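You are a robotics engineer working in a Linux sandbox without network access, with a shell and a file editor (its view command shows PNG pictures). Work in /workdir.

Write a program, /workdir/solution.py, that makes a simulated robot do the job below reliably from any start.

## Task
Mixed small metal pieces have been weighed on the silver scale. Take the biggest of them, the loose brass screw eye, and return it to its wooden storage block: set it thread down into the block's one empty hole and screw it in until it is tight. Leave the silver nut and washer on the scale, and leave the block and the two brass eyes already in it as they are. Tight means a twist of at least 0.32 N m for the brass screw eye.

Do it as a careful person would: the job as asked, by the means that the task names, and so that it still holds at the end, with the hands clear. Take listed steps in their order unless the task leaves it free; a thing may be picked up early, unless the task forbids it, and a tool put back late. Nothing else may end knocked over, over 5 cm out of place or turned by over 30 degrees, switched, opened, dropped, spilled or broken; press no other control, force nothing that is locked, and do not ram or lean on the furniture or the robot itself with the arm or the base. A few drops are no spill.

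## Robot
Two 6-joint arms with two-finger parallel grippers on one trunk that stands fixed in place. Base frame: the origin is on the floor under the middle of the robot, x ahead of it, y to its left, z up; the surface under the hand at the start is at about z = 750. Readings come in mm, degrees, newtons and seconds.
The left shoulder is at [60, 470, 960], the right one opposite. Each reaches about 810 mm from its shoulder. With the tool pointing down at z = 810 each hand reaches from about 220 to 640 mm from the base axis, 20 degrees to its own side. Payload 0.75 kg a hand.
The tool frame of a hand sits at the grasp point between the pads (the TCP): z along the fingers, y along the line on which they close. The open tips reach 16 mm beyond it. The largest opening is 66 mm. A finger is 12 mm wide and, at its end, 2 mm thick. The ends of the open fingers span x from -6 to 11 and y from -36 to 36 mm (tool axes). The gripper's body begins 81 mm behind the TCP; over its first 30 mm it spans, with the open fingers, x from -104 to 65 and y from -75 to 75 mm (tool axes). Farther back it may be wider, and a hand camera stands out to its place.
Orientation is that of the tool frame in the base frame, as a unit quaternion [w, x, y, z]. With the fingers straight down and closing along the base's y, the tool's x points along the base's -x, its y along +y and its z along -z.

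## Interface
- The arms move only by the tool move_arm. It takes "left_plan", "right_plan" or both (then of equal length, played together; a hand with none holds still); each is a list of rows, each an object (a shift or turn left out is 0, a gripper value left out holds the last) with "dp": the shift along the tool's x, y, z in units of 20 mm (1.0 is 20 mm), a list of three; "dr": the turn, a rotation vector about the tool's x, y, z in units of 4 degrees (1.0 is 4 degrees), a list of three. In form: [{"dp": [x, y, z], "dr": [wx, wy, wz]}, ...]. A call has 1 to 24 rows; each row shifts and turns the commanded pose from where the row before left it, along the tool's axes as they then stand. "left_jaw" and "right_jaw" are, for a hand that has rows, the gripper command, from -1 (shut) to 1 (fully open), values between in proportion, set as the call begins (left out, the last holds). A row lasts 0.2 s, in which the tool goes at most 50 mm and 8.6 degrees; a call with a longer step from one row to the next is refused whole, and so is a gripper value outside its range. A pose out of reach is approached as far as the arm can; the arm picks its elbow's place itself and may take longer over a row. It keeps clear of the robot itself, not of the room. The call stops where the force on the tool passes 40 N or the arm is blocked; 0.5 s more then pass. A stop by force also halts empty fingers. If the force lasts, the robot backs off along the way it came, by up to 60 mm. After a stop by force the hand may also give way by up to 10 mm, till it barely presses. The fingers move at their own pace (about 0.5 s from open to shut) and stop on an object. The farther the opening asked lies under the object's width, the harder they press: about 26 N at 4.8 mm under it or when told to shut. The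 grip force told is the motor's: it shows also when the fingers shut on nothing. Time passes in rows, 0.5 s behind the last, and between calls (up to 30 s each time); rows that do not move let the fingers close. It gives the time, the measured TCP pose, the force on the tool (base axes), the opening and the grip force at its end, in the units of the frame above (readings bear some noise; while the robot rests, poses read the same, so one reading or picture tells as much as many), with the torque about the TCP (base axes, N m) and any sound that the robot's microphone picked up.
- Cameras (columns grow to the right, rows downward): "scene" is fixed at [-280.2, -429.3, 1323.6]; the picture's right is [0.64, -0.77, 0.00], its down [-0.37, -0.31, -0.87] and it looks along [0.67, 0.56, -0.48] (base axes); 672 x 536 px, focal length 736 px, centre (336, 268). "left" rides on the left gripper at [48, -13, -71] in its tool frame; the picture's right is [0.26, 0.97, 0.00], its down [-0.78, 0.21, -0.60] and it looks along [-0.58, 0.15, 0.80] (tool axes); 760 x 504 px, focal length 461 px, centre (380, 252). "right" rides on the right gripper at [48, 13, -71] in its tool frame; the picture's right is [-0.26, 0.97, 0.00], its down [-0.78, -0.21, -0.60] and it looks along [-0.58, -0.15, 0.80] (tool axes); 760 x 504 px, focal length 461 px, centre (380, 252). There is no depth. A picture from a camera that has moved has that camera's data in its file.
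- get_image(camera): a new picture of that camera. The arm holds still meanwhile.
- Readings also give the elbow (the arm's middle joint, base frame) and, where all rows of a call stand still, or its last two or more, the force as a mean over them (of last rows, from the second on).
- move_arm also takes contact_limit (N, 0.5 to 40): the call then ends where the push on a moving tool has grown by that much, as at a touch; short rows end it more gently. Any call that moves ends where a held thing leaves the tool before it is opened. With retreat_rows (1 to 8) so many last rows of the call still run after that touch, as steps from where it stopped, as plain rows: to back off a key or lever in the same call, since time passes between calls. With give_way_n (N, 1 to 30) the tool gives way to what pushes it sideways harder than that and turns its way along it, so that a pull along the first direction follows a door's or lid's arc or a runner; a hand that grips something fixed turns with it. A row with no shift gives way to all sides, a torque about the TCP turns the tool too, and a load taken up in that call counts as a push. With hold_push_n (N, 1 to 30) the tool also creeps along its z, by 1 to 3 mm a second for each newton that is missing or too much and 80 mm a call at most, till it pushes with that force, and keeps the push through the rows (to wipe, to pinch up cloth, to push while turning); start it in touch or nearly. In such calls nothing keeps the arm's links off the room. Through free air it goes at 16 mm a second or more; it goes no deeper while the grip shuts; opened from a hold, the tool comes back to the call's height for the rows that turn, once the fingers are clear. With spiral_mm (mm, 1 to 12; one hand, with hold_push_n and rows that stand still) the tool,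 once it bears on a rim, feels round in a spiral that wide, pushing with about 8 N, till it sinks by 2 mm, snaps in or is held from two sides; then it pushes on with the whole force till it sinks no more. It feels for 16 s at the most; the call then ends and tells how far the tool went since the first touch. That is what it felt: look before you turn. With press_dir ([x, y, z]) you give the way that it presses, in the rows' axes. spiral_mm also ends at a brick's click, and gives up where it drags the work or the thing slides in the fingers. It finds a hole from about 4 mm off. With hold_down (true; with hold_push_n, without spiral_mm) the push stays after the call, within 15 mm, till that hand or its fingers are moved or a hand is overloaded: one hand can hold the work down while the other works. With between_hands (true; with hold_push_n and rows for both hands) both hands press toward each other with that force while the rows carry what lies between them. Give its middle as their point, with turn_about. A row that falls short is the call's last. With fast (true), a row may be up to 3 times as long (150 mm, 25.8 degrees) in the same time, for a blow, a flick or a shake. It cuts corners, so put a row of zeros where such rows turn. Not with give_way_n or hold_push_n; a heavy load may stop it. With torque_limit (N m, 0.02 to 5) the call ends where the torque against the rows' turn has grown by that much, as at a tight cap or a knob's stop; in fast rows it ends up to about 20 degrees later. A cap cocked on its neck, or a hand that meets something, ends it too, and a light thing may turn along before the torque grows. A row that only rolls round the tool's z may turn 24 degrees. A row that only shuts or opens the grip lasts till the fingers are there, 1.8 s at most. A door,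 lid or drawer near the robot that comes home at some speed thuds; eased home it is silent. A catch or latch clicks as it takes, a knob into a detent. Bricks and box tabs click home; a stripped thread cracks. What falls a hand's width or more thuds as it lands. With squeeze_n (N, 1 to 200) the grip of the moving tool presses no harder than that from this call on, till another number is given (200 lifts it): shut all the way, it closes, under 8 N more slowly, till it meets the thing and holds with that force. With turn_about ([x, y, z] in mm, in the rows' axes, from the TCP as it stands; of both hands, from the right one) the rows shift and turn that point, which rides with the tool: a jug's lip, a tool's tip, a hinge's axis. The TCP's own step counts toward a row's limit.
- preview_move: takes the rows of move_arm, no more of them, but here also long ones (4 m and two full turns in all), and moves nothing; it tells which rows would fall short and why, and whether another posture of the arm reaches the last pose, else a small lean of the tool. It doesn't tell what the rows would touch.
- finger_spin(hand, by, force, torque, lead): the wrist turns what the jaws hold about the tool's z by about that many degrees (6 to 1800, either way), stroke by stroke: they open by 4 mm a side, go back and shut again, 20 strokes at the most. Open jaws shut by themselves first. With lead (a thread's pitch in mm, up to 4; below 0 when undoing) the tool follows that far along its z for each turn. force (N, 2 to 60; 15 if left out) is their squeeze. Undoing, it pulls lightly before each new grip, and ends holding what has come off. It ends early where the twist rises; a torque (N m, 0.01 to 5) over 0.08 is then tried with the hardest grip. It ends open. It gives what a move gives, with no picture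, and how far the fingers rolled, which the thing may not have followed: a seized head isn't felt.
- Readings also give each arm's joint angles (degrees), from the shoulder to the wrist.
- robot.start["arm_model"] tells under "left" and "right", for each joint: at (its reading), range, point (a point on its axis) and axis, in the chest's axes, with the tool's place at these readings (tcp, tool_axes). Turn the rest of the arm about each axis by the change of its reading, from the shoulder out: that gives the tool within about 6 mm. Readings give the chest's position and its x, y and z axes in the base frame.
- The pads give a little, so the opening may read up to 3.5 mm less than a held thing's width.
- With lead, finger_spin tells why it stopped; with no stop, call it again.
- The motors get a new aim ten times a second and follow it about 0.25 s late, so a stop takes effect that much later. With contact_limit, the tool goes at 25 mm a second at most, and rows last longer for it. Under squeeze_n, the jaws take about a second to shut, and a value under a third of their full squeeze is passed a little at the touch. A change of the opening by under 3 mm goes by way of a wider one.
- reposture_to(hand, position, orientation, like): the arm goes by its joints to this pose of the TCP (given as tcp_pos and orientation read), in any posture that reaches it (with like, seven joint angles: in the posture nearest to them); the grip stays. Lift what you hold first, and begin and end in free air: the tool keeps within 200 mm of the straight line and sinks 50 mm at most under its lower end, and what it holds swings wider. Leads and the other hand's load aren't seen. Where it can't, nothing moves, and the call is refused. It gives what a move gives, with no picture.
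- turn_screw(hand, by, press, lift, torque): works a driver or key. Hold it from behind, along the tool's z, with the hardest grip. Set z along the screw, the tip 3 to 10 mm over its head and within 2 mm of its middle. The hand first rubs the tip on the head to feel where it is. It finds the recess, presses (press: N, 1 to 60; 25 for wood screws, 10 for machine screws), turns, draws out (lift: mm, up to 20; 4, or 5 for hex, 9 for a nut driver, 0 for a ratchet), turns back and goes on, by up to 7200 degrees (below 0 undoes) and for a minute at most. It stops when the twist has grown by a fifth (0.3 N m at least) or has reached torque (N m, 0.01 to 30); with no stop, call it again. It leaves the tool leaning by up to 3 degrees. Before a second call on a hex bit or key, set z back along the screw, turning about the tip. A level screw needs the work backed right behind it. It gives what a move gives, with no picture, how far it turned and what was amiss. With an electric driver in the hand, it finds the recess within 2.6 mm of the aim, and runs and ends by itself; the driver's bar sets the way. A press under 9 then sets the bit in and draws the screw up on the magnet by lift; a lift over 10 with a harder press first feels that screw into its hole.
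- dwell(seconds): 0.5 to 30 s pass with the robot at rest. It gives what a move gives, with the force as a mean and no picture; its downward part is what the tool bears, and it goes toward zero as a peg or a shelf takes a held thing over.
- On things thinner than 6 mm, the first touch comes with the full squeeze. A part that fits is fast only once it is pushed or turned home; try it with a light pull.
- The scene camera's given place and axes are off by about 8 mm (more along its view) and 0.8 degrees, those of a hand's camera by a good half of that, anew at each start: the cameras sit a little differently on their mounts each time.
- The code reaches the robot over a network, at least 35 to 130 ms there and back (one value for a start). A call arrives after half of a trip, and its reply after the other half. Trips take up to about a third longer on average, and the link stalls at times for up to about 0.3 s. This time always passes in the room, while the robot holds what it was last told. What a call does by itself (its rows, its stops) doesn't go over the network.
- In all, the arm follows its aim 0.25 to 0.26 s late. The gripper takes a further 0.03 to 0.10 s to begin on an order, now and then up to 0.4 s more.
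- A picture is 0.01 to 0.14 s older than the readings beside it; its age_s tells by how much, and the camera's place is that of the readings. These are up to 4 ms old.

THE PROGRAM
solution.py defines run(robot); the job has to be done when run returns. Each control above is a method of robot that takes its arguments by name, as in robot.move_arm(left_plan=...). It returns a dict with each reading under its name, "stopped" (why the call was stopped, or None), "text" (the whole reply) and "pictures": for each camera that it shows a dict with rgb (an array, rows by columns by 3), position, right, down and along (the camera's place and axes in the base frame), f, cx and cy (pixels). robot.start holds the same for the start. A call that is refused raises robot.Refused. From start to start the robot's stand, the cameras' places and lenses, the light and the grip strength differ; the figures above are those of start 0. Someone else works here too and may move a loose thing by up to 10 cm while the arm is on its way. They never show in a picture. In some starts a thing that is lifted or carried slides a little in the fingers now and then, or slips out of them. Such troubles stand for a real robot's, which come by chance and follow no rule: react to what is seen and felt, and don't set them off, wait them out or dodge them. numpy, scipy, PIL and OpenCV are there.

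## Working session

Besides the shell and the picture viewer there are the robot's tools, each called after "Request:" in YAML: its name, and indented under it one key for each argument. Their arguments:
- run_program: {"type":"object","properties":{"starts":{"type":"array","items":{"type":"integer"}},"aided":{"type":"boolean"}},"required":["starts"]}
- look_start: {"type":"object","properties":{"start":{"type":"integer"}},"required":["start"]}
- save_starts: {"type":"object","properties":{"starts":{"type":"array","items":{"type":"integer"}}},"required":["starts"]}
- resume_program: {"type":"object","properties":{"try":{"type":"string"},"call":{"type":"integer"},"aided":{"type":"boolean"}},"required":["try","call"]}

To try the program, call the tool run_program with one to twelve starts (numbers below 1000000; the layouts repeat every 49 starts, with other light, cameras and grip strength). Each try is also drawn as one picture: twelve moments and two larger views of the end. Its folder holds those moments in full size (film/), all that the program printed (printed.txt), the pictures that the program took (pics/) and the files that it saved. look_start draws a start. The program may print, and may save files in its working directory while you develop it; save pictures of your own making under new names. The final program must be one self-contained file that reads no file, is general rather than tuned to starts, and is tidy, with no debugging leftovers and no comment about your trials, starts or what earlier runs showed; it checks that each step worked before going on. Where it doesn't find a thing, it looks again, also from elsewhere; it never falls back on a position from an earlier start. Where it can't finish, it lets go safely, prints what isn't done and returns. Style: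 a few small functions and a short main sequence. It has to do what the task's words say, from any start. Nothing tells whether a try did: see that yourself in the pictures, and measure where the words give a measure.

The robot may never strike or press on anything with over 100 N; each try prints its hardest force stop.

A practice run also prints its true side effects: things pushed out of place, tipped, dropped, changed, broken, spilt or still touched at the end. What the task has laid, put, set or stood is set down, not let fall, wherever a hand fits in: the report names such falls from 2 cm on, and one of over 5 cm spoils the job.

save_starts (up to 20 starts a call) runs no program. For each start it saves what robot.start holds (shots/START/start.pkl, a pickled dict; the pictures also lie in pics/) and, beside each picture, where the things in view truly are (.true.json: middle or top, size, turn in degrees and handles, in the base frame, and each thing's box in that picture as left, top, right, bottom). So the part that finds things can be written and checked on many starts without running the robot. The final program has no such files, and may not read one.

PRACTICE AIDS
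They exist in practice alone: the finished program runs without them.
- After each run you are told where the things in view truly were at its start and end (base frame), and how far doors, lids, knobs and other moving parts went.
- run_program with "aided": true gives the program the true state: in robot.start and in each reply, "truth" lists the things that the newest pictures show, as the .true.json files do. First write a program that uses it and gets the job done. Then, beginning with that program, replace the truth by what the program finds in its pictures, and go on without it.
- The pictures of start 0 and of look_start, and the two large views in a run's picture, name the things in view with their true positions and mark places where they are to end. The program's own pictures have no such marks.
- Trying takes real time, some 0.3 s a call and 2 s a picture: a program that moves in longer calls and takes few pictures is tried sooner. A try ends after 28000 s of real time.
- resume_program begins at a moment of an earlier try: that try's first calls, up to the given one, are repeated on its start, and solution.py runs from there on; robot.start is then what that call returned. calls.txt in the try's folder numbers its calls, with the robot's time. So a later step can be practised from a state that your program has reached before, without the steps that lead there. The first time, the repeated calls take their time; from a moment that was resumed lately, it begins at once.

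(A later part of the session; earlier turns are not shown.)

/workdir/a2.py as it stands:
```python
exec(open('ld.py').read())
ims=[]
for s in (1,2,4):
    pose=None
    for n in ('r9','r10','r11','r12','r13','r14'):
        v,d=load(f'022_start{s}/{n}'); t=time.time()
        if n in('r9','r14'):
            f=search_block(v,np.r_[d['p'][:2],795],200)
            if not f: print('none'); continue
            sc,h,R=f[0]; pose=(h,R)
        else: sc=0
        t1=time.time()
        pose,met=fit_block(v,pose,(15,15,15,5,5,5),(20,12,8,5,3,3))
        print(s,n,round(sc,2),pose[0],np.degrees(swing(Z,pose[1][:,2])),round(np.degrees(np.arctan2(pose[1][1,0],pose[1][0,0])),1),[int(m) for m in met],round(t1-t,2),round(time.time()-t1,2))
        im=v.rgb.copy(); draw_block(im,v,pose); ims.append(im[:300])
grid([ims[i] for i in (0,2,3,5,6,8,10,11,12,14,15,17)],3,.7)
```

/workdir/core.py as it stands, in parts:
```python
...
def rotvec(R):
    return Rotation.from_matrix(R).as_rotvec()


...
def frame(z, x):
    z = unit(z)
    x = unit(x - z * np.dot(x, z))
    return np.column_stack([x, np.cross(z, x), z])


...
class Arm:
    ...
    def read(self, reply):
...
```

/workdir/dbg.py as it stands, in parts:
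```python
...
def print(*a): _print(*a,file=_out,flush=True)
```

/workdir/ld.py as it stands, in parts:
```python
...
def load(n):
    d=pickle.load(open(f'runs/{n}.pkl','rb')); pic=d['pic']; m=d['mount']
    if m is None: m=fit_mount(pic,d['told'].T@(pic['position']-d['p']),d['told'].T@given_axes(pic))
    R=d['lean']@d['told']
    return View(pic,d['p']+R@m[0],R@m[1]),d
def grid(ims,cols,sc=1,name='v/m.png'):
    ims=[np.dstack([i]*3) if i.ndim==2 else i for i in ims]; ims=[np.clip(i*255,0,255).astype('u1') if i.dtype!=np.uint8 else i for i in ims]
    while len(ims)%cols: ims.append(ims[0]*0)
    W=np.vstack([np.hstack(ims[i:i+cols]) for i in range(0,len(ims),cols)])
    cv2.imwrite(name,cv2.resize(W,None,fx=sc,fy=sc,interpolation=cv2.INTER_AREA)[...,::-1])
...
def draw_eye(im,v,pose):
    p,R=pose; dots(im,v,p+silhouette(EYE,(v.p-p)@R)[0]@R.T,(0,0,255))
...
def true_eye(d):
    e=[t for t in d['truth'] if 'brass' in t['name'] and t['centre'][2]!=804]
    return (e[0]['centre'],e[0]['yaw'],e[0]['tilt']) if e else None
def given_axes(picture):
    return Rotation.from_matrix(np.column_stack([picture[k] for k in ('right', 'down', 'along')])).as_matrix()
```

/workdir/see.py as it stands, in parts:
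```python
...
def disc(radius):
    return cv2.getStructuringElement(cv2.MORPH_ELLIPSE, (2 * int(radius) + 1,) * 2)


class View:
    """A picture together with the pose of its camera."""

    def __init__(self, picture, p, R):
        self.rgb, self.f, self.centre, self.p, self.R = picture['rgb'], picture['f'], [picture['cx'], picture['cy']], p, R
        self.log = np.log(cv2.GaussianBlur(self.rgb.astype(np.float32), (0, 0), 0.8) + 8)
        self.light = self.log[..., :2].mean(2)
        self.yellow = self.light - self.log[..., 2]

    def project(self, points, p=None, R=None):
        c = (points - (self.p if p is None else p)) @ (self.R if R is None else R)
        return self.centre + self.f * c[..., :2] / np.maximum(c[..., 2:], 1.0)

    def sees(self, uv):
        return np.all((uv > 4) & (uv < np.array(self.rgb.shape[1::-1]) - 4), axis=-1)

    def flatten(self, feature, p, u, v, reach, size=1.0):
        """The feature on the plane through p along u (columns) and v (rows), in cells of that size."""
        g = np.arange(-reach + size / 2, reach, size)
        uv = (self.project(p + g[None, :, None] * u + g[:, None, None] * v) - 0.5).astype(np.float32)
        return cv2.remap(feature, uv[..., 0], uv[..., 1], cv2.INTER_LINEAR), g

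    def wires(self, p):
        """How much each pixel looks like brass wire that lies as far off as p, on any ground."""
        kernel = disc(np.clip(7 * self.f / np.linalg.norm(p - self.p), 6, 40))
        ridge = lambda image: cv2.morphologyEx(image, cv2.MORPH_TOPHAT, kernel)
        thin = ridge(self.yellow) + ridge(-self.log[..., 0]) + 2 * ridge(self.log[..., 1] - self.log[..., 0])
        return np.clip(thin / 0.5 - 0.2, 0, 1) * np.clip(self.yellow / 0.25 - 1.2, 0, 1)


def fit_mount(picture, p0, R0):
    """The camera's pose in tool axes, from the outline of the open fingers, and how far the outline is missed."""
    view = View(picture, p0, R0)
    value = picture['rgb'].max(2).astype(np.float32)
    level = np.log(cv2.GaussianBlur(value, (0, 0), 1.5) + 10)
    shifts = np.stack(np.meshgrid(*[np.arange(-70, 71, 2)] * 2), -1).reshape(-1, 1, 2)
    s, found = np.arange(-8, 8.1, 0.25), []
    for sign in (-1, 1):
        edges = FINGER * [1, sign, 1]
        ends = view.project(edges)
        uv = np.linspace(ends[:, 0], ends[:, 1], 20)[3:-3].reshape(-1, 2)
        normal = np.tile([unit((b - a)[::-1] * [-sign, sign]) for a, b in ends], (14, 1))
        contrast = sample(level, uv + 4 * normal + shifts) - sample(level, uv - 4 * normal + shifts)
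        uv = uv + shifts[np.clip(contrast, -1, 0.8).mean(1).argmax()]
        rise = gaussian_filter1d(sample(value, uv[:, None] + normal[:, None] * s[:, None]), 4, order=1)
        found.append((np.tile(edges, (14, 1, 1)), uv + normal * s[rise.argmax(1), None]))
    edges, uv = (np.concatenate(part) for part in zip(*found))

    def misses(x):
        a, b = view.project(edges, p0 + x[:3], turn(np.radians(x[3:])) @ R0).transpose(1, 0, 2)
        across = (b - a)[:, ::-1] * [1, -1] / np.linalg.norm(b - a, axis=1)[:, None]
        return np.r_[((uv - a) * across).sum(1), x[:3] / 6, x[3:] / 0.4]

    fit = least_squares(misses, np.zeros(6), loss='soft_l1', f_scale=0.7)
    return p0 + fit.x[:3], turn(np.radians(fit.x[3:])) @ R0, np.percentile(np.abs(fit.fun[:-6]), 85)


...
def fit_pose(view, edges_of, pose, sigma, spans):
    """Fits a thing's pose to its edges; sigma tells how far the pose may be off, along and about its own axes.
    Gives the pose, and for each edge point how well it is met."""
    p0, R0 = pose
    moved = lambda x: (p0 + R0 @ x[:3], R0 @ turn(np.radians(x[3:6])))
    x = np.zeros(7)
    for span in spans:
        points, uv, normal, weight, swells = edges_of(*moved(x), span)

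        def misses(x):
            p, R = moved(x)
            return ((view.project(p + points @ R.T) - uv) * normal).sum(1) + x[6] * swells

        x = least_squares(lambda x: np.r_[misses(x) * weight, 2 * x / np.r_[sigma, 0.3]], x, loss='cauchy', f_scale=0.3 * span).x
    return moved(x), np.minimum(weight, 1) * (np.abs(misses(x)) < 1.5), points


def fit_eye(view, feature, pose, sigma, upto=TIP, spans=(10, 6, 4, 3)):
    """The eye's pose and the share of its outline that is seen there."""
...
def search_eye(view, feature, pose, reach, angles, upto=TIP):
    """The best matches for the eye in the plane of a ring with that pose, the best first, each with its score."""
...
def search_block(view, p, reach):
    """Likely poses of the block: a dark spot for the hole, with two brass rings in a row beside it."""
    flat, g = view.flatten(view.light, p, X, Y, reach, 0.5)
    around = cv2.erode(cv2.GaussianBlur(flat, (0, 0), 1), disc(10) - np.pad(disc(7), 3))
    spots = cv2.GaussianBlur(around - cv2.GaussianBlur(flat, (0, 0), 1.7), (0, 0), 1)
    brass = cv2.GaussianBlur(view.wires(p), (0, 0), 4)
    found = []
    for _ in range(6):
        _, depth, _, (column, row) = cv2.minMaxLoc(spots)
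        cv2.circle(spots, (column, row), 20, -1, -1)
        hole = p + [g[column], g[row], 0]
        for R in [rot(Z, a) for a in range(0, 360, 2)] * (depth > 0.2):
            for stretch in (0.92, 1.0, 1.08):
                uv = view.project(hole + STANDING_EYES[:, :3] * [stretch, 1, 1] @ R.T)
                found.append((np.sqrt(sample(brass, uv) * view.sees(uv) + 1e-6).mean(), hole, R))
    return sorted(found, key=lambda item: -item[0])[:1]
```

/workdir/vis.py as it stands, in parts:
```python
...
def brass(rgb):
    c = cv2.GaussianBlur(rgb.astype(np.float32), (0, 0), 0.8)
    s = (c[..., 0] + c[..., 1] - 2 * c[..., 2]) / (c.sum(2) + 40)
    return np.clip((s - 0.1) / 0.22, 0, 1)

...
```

View /workdir/v/m.png

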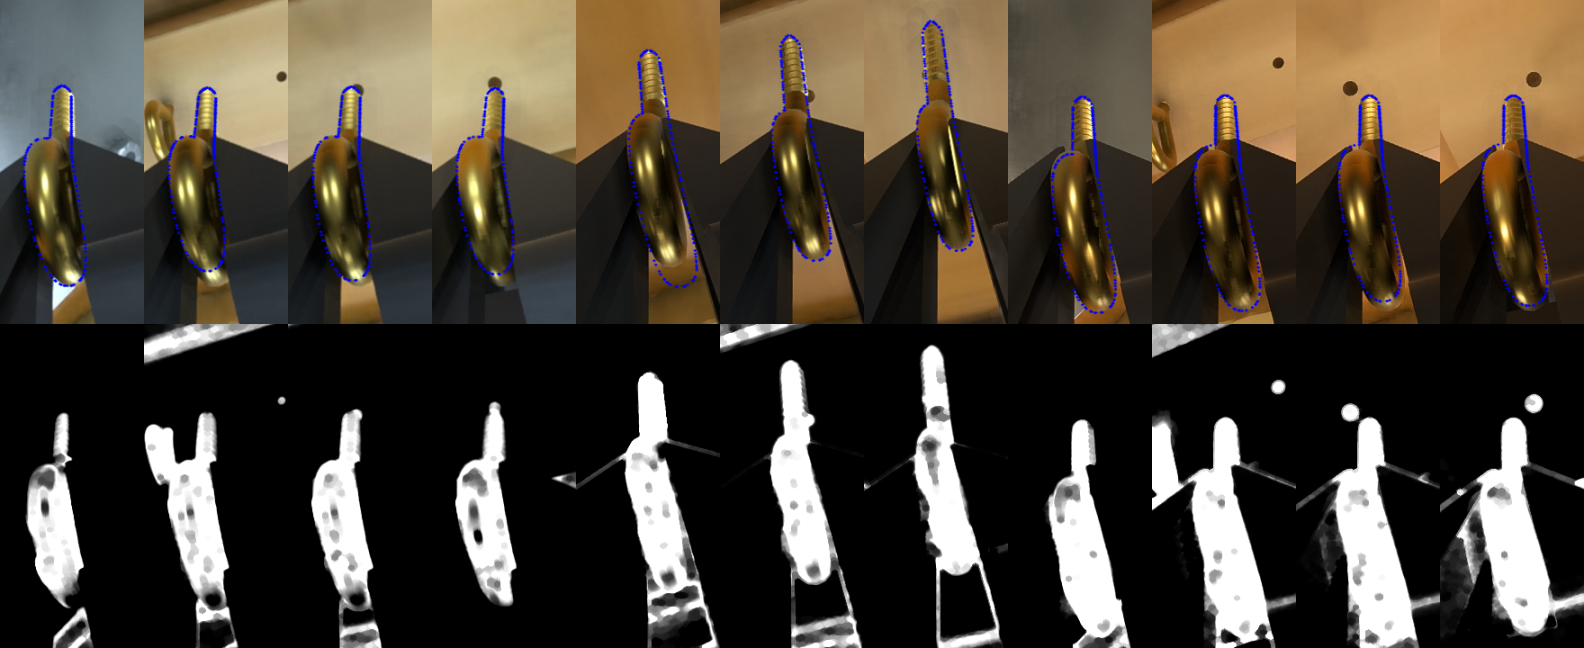

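```bash
cd /workdir; python3 - <<'E'
s=open('see.py').read()
old=s[s.index("        self.yellow = self.light - self.log[..., 2]"):s.index("    def project(self")]
s=s.replace(old,'''        self.yellow = self.light - self.log[..., 2]
        self.yellow -= np.median(self.yellow[300:][self.light[300:] <= np.percentile(self.light[300:], 30)])
        slope = np.sqrt(sum(cv2.Sobel(self.log, cv2.CV_32F, d, 1 - d) ** 2 for d in (0, 1)).mean(2)) / 8
        rough = cv2.dilate(cv2.erode(close(slope), disc(3)), disc(2))
        self.brass = np.clip(rough / 0.04 - 0.3, 0, 1) * np.clip(close(self.yellow) / 0.25 - 1.2, 0, 1)

''')
old=s[s.index("\n    def wires(self"):s.index("\n\ndef fit_mount")]
s=s.replace(old,'')
s=s.replace('''class View:''','''def close(image):
    return cv2.morphologyEx(image, cv2.MORPH_CLOSE, disc(3))


class View:''')
s=s.replace("view.wires(p)","view.brass")
s=s.replace('''        x = least_squares(lambda x: np.r_[misses(x) * weight, 2 * x / np.r_[sigma, 0.3]], x, loss='cauchy', f_scale=0.3 * span).x
''','''        def costs(x):
            miss = misses(x)
            return np.r_[weight * miss / (1 + (miss / (0.3 * span)) ** 2) ** 0.4, 2 * x / np.r_[sigma, 0.3]]

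        x = least_squares(costs, x, max_nfev=12).x
''')
open('see.py','w').write(s)
E
cat > a3.py <<'E'
exec(open('ld.py').read())
ims=[];ims2=[]
for s in (1,2,3,4):
    pose=None
    for n in ('l1','l2_45','l2_15','r14','r15'):
        try: v,d=load(f'022_start{s}/{n}')
        except: continue
        t=time.time()
        z=771 if n[0]=='l' else 753
        c=np.r_[d['p'][:2],z]
        cand=list(search_eye(v,v.brass,(c,frame(X,Y)),150,range(0,360,8)))
        print(s,n,[round(c[1],2) for c in cand],true_eye(d), 'creep',d['told'].T@(d['pic']['position']-d['p']))
        for kind,F in (('y',v.yellow),('b',v.brass*.6),('yb',v.yellow+.4*v.brass)):
            res=[fit_eye(v,F,ps,(8,8,8,3,8,3)) for ps,sc in cand]
            ps,m=res[0]
            print('     ',kind,[round(float(b),2) for _,b in res],ps[0]+26.5*ps[1][:,2],ps[1][:,2],ps[1][:,1])
        im=v.rgb.copy(); draw_eye(im,v,ps); ims.append(im[:340,100:660]); ims2.append(v.brass[:340,100:660])
grid(ims2,5,.6)
E
python3 a3.py; python3 a2.py | cut -c1-120; python3 a3.py >/dev/null
```

```text
1 l1 [0.51, 0.34, 0.32] ([330.0, 91.0, 771.0], -95.0, 90) creep [ 47.92 -12.82 -70.82]
      y [0.94, 0.49, 0.41] [312.7   83.26 759.17] [-0.06  1.   -0.01] [-0.01  0.01  1.  ]
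      b [0.72, 0.4, 0.39] [312.96  83.13 758.86] [-0.04  1.   -0.  ] [-0.01  0.    1.  ]
      yb [0.93, 0.46, 0.39] [312.66  83.12 758.57] [-0.06  1.   -0.01] [-0.01  0.01  1.  ]
1 l2_45 [0.8, 0.43, 0.42] ([330.0, 91.0, 771.0], -95.0, 90) creep [ 48.57 -12.91 -70.58]
      y [0.97, 0.44, 0.49] [320.06  79.94 768.16] [-0.07  1.   -0.06] [-0.01  0.05  1.  ]
      b [0.95, 0.42, 0.47] [319.98  80.2  767.62] [-0.07  1.   -0.05] [-0.01  0.05  1.  ]
      yb [0.98, 0.44, 0.49] [320.02  80.04 767.91] [-0.07  1.   -0.05] [-0.01  0.05  1.  ]
1 l2_15 [0.76, 0.41, 0.41] ([330.0, 91.0, 771.0], -95.0, 90) creep [ 48.46 -13.04 -70.75]
      y [0.97, 0.42, 0.41] [322.58  81.18 770.81] [-0.08  1.   -0.05] [-0.01  0.05  1.  ]
      b [0.91, 0.37, 0.38] [322.56  81.15 770.71] [-0.08  1.   -0.05] [-0.02  0.05  1.  ]
      yb [0.96, 0.41, 0.42] [322.56  81.16 770.78] [-0.08  1.   -0.05] [-0.02  0.05  1.  ]
1 r14 [0.56, 0.37, 0.35] ([344.0, -53.0, 753.0], -104.0, 90) creep [ 49.06  12.13 -70.98]
      y [0.62, 0.36, 0.35] [345.19 -55.9  748.02] [-0.84 -0.55  0.  ] [0. 0. 1.]
      b [0.91, 0.3, 0.44] [344.04 -55.43 752.67] [-0.87 -0.49  0.01] [ 0.01 -0.    1.  ]
      yb [0.97, 0.39, 0.48] [344.36 -55.05 751.03] [-0.87 -0.49  0.01] [0.01 0.01 1.  ]
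1 r15 [0.74, 0.42, 0.39] ([344.0, -53.0, 753.0], -104.0, 90) creep [ 48.92  12.41 -70.75]
      y [0.74, 0.35, 0.29] [342.97 -52.89 751.64] [-0.86 -0.5  -0.03] [-0.   -0.05  1.  ]
      b [0.72, 0.4, 0.33] [343.05 -53.33 750.28] [-0.85 -0.52 -0.02] [-0.02 -0.01  1.  ]
      yb [0.83, 0.4, 0.32] [342.31 -53.14 751.32] [-0.86 -0.51 -0.02] [-0.01 -0.02  1.  ]
2 l1 [0.6, 0.37, 0.34] ([330.0, 141.0, 771.0], -95.0, 90) creep [ 47.8  -13.32 -70.55]
      y [0.98, 0.47, 0.46] [327.18 135.34 766.7 ] [ 0.01  1.   -0.01] [-0.    0.01  1.  ]
      b [0.81, 0.42, 0.43] [327.54 135.23 766.45] [0.03 1.   0.  ] [-0. -0.  1.]
      yb [0.99, 0.47, 0.46] [327.13 135.24 766.09] [ 0.02  1.   -0.01] [-0.    0.01  1.  ]
2 l2_45 [0.8, 0.41, 0.38] ([330.0, 141.0, 771.0], -95.0, 90) creep [ 48.55 -12.97 -70.22]
      y [0.99, 0.46, 0.49] [328.71 141.33 768.31] [0.01 1.   0.02] [-0.01 -0.02  1.  ]
      b [0.97, 0.38, 0.47] [328.64 141.63 767.66] [0.01 1.   0.02] [-0.01 -0.02  1.  ]
      yb [0.98, 0.43, 0.5] [328.67 141.45 767.95] [0.01 1.   0.02] [-0.01 -0.02  1.  ]
2 l2_15 [0.8, 0.4, 0.38] ([330.0, 141.0, 771.0], -95.0, 90) creep [ 48.79 -13.32 -70.31]
      y [0.95, 0.41, 0.34] [328.78 141.14 769.84] [ 0.01  1.   -0.01] [-0.02  0.01  1.  ]
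      b [0.9, 0.34, 0.29] [328.74 141.12 769.67] [ 0.    1.   -0.01] [-0.02  0.01  1.  ]
      yb [0.92, 0.39, 0.32] [328.76 141.11 769.78] [ 0.    1.   -0.01] [-0.02  0.01  1.  ]
2 r14 [0.38, 0.29, 0.26] ([320.0, -49.0, 753.0], -81.0, 90) creep [ 49.44  12.49 -70.78]
      y [0.45, 0.38, 0.19] [328.29 -59.76 745.55] [-0.81  0.59  0.  ] [-0. -0.  1.]
      b [0.63, 0.39, 0.36] [329.83 -56.27 753.23] [-0.81  0.59  0.  ] [-0. -0.  1.]
      yb [0.86, 0.47, 0.24] [329.8  -56.25 750.89] [-0.81  0.59  0.  ] [-0.   -0.01  1.  ]
2 r15 [0.62, 0.43, 0.4] ([320.0, -49.0, 753.0], -81.0, 90) creep [ 49.46  11.97 -71.18]
      y [0.78, 0.42, 0.37] [324.72 -45.51 754.44] [-0.83  0.55 -0.03] [-0.01  0.03  1.  ]
      b [0.74, 0.46, 0.39] [322.9  -45.21 756.69] [-0.83  0.56 -0.02] [-0.03  0.    1.  ]
      yb [0.88, 0.53, 0.43] [324.33 -45.43 754.99] [-0.83  0.55 -0.02] [-0.01  0.02  1.  ]
3 l1 [0.63, 0.4, 0.38] ([330.0, 191.0, 771.0], -95.0, 90) creep [ 49.74 -13.46 -69.51]
      y [0.86, 0.47, 0.47] [332.6  200.51 767.59] [ 0.04  1.   -0.  ] [-0.  0.  1.]
      b [0.76, 0.45, 0.46] [332.76 200.57 767.01] [0.06 1.   0.01] [-0.   -0.01  1.  ]
      yb [0.85, 0.46, 0.45] [332.57 200.55 767.36] [ 0.04  1.   -0.  ] [-0.  0.  1.]
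3 l2_45 [0.85, 0.4, 0.38] ([330.0, 191.0, 771.0], -95.0, 90) creep [ 50.59 -13.45 -69.08]
      y [0.97, 0.42, 0.49] [332.15 196.98 770.33] [0.05 1.   0.04] [-0.02 -0.04  1.  ]
      b [0.92, 0.38, 0.47] [332.07 197.13 769.74] [0.04 1.   0.04] [-0.02 -0.04  1.  ]
      yb [0.95, 0.44, 0.51] [332.11 197.07 769.99] [0.04 1.   0.04] [-0.02 -0.04  1.  ]
3 l2_15 [0.78, 0.37, 0.36] ([330.0, 191.0, 771.0], -95.0, 90) creep [ 50.54 -13.51 -68.98]
      y [0.85, 0.31, 0.39] [331.1  195.88 770.57] [0.05 1.   0.03] [-0.02 -0.03  1.  ]
      b [0.8, 0.27, 0.35] [331.   195.97 769.97] [0.05 1.   0.03] [-0.01 -0.03  1.  ]
      yb [0.83, 0.3, 0.38] [331.04 195.94 770.23] [0.05 1.   0.03] [-0.02 -0.03  1.  ]
4 l1 [0.5, 0.33, 0.32] ([330.0, 91.0, 771.0], -95.0, 90) creep [ 48.11 -13.02 -71.02]
      y [0.95, 0.47, 0.44] [327.07  80.84 770.18] [ 0.06  1.   -0.02] [-0.    0.02  1.  ]
      b [0.69, 0.29, 0.4] [327.2   80.19 768.13] [ 0.07  1.   -0.01] [0.   0.01 1.  ]
      yb [0.94, 0.37, 0.46] [326.99  80.41 768.8 ] [ 0.06  1.   -0.02] [0.   0.02 1.  ]
4 l2_45 [0.81, 0.41, 0.39] ([330.0, 91.0, 771.0], -95.0, 90) creep [ 48.05 -12.85 -70.59]
      y [0.99, 0.45, 0.49] [329.73  89.23 767.73] [ 0.04  1.   -0.  ] [-0.01  0.    1.  ]
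      b [0.96, 0.41, 0.47] [329.67  89.65 766.91] [ 0.04  1.   -0.  ] [-0.01  0.    1.  ]
      yb [0.99, 0.46, 0.51] [329.69  89.43 767.32] [ 0.04  1.   -0.  ] [-0.01  0.    1.  ]
4 l2_15 [0.84, 0.4, 0.39] ([330.0, 91.0, 771.0], -95.0, 90) creep [ 48.45 -12.84 -70.78]
      y [0.97, 0.39, 0.36] [328.68  89.95 769.61] [ 0.04  1.   -0.01] [-0.01  0.01  1.  ]
      b [0.88, 0.37, 0.33] [328.63  89.94 769.38] [ 0.04  1.   -0.01] [-0.01  0.01  1.  ]
      yb [0.96, 0.4, 0.35] [328.63  89.98 769.38] [ 0.04  1.   -0.01] [-0.01  0.01  1.  ]
4 r14 [0.44, 0.32, 0.3] ([305.0, -97.0, 776.0], -87.0, 55) creep [ 49.68  12.8  -70.78]
      y [0.68, 0.33, 0.25] [ 297.5  -103.21  757.78] [0.05 1.   0.  ] [-0. -0.  1.]
      b [0.63, 0.35, 0.39] [ 298.51 -102.51  765.74] [ 0.05  1.   -0.  ] [0.01 0.   1.  ]
      yb [0.74, 0.39, 0.3] [ 298.04 -102.71  761.38] [0.05 1.   0.  ] [-0. -0.  1.]
4 r15 [0.45, 0.37, 0.36] ([305.0, -97.0, 776.0], -87.0, 55) creep [ 49.5   12.67 -71.48]
      y [0.63, 0.47, 0.43] [ 310.96 -100.09  759.62] [-0.28  0.96 -0.02] [-0.02  0.01  1.  ]
      b [0.52, 0.3, 0.36] [ 306.02 -100.84  771.7 ] [-0.3   0.95 -0.05] [-0.03  0.04  1.  ]
      yb [0.63, 0.47, 0.43] [310.11 -99.94 761.43] [-0.28  0.96 -0.02] [-0.02  0.02  1.  ]
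1 r9 0.96 [ 311.46 -169.92  793.34] [-0.51 -0.64  0.  ] -89.5 [123, 270, 24] 0.13 0.19
1 r10 0 [ 311.15 -169.42  793.3 ] [-0.44 -0.76  0.  ] -89.4 [110, 314, 14] 0.0 0.2
1 r11 0 [ 310.65 -169.44  793.12] [-0.54 -0.76  0.  ] -89.4 [91, 282, 15] 0.0 0.19
1 r12 0 [ 311.59 -169.04  792.17] [-3.2  -1.77  0.  ] -90.7 [53, 0, 17] 0.0 0.15
1 r13 0 [ 311.3  -169.32  793.54] [-0.26 -0.14  0.  ] -89.4 [67, 140, 19] 0.0 0.19
1 r14 0.94 [ 312.1  -171.09  793.4 ] [-0.48 -0.2   0.  ] -89.8 [174, 319, 24] 0.29 0.22
2 r9 0.81 [ 319.12 -122.    793.52] [-2.03 -3.11  0.  ] -89.4 [129, 220, 24] 0.13 0.18
2 r10 0 [ 316.34 -119.65  793.74] [-1.92 -2.99  0.  ] -89.1 [106, 294, 12] 0.0 0.19
2 r11 0 [ 313.24 -119.23  793.12] [-2.33 -1.5   0.  ] -88.2 [74, 211, 8] 0.0 0.33
2 r12 0 [ 315.17 -118.46  792.57] [-5.63 -5.64  0.  ] -90.4 [42, 0, 13] 0.0 0.21
2 r13 0 [ 315.44 -119.22  793.17] [-1.81 -2.1   0.  ] -89.1 [49, 108, 7] 0.0 0.19
2 r14 0.93 [ 317.12 -126.4   790.93] [-3.3  -2.38  0.  ] -91.7 [160, 348, 24] 0.33 0.21
4 r9 0.97 [ 305.24 -176.77  793.36] [-1.42  1.94  0.  ] -85.0 [115, 304, 24] 0.16 0.19
4 r10 0 [ 309.03 -176.3   794.18] [-1.44  1.91  0.  ] -85.0 [105, 324, 14] 0.0 0.22
4 r11 0 [ 309.63 -176.81  794.63] [-1.51  1.75  0.  ] -85.0 [83, 271, 21] 0.0 0.2
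4 r12 0 [ 310.29 -176.46  792.08] [-1.91  0.89  0.  ] -85.4 [53, 0, 17] 0.0 0.17
4 r13 0 [ 310.18 -176.96  794.66] [-1.39  2.49  0.  ] -85.0 [56, 114, 13] 0.0 0.17
4 r14 0.95 [ 312.68 -176.79  797.5 ] [ 0.64  2.36 -0.  ] -84.4 [159, 345, 24] 0.12 0.21
```

View /workdir/v/m.png

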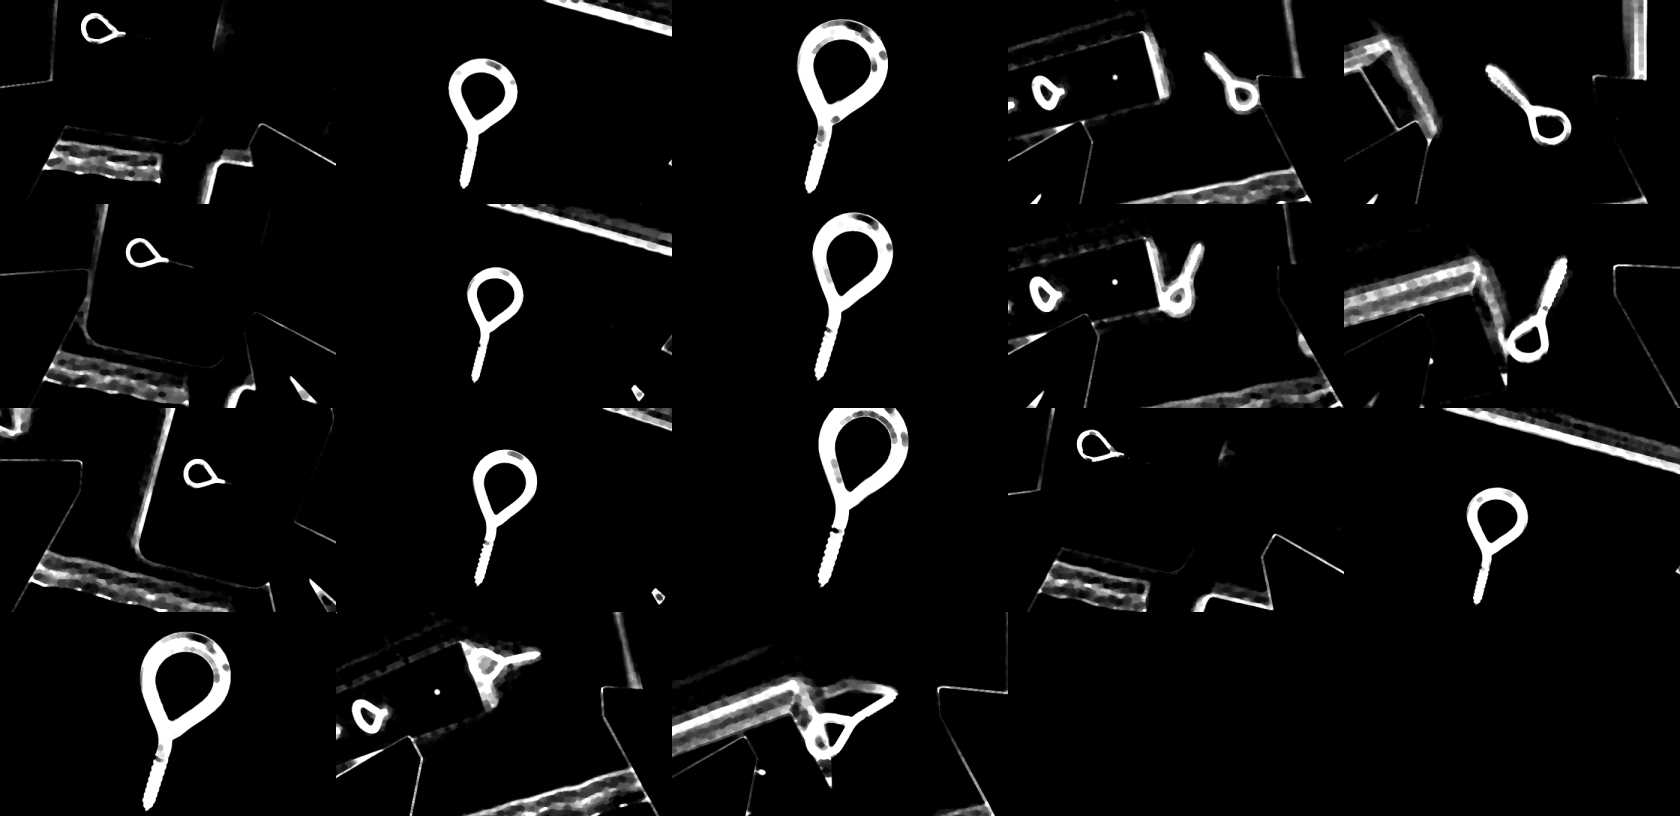

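```bash
cd /workdir; cat > a8.py <<'E'
exec(open('ld.py').read())
for s in (1,4):
    m={}
    for n in ['l0','l1','l2_45','l2_15','l3','l4','r0','r1','r2_0','r2_1']+[f'r{i}' for i in range(3,16)]:
        d=pickle.load(open(f'runs/022_start{s}/{n}.pkl','rb')); pic=d['pic']
        if n[1:]=='0': m=d['told'].T@(pic['position']-d['p']),d['told'].T@given_axes(pic)
        R=given_axes(pic)@m[1].T; p=pic['position']-R@m[0]
        print(s,n,p-d['p'],np.degrees(rotvec(R@d['told'].T)),pic.get('age_s'))
print({k:v for k,v in pic.items() if k!='rgb'})
E
python3 a8.py
```

```text
1 l0 [ 0. -0.  0.] [-0.  0. -0.] 0.078
1 l1 [-0.03 -0.04  0.23] [ 0.02 -0.01 -0.07] 0.091
1 l2_45 [ 0.29 -0.85 -0.14] [-0.07 -0.06 -0.04] 0.08
1 l2_15 [ 0.38 -0.82 -0.01] [-0.14 -0.   -0.07] 0.087
1 l3 [ 0.34 -0.67 -0.34] [-0.09 -0.   -0.09] 0.103
1 l4 [ 0.05 -0.11 -0.27] [-0.09 -0.04 -0.07] 0.09
1 r0 [0. 0. 0.] [ 0.  0. -0.] 0.072
1 r1 [-0.16  0.15 -0.21] [-0.04  0.01  0.04] 0.077
1 r2_0 [-0.34 -1.15 -0.72] [ 0.01 -0.1  -0.01] 0.084
1 r2_1 [-0.56 -1.23 -0.49] [ 0.05 -0.16 -0.01] 0.078
1 r3 [ 0.07 -0.06  0.64] [-0.06 -0.15  0.03] 0.081
1 r4 [-0.1   0.24  0.67] [ 0.03 -0.05  0.08] 0.074
1 r5 [ 0.33 -0.    0.73] [ 0.08 -0.05 -0.06] 0.077
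1 r6 [ 0.15 -0.04  0.82] [-0.01 -0.08  0.1 ] 0.08
1 r7 [0.17 0.54 0.98] [ 0.04 -0.12  0.13] 0.086
1 r8 [-0.02  0.08  0.24] [-0.07  0.    0.06] 0.088
1 r9 [-0.1  -0.04 -0.06] [-0.03 -0.01  0.07] 0.085
1 r10 [ 0.21 -0.14 -0.21] [-0.04  0.07  0.03] 0.075
1 r11 [-0.05 -0.05  0.08] [ 0.02 -0.04  0.04] 0.075
1 r12 [-1.5   0.23  0.13] [-0.09 -0.03  0.09] 0.094
1 r13 [-1.82 -1.04 -0.28] [-0.04 -0.11  0.06] 0.075
1 r14 [-0.3  -0.07 -0.22] [0.   0.04 0.03] 0.078
1 r15 [-0.03  0.15 -0.51] [-0.04  0.02 -0.  ] 0.103
4 l0 [0. 0. 0.] [0. 0. 0.] 0.033
4 l1 [-0.   -0.19  0.41] [-0.05 -0.09  0.01] 0.018
4 l2_45 [-0.02 -0.14 -0.08] [ 0.05 -0.01 -0.04] 0.035
4 l2_15 [-0.09 -0.53  0.13] [ 0.05  0.04 -0.06] 0.034
4 l3 [ 0.3  -0.6  -0.03] [ 0.07  0.02 -0.03] 0.043
4 l4 [ 0.02 -0.28 -0.01] [ 0.14  0.09 -0.13] 0.045
4 r0 [0. 0. 0.] [ 0. -0. -0.] 0.045
4 r1 [-0.73 -0.55 -0.58] [-0.1  -0.01 -0.08] 0.031
4 r2_0 [-2.03 -0.18 -0.52] [-0.06  0.11  0.1 ] 0.029
4 r2_1 [-1.91 -0.17 -0.61] [-0.1  -0.01  0.01] 0.038
4 r3 [-0.25  0.22 -0.38] [-0.08 -0.09 -0.08] 0.042
4 r4 [-0.25  0.14 -0.47] [-0.07 -0.05 -0.05] 0.031
4 r5 [-0.33  0.17 -0.27] [-0.06  0.05 -0.12] 0.025
4 r6 [-0.    0.39 -0.48] [ 0.03 -0.05 -0.04] 0.024
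4 r7 [ 0.12  0.9  -0.28] [ 0.13 -0.08 -0.02] 0.039
4 r8 [-0.3  -0.61 -0.02] [-0.08  0.04 -0.11] 0.039
4 r9 [-0.27 -0.59  0.11] [-0.06 -0.02  0.01] 0.043
4 r10 [-0.42 -0.38  0.13] [-0.15 -0.06 -0.01] 0.042
4 r11 [-0.32 -0.53  0.02] [-0.08 -0.07 -0.03] 0.031
4 r12 [-0.37  1.44 -0.08] [-0.06 -0.12 -0.03] 0.025
4 r13 [-2.17  1.01 -0.08] [ 0.08  0.02 -0.02] 0.018
4 r14 [-0.86 -0.58 -0.37] [-0.02  0.01  0.02] 0.049
4 r15 [-0.38 -0.74  0.12] [-0.03 -0.09 -0.03] 0.027
{'position': array([212.1, -86.1, 955.4]), 'right': array([ 0.26,  0.97, -0.01]), 'down': array([ 0.78, -0.2 ,  0.6 ]), 'along': array([ 0.58, -0.16, -0.8 ]), 'f': 461.3, 'cx': 380.0, 'cy': 252.0, 'age_s': 0.027}
```

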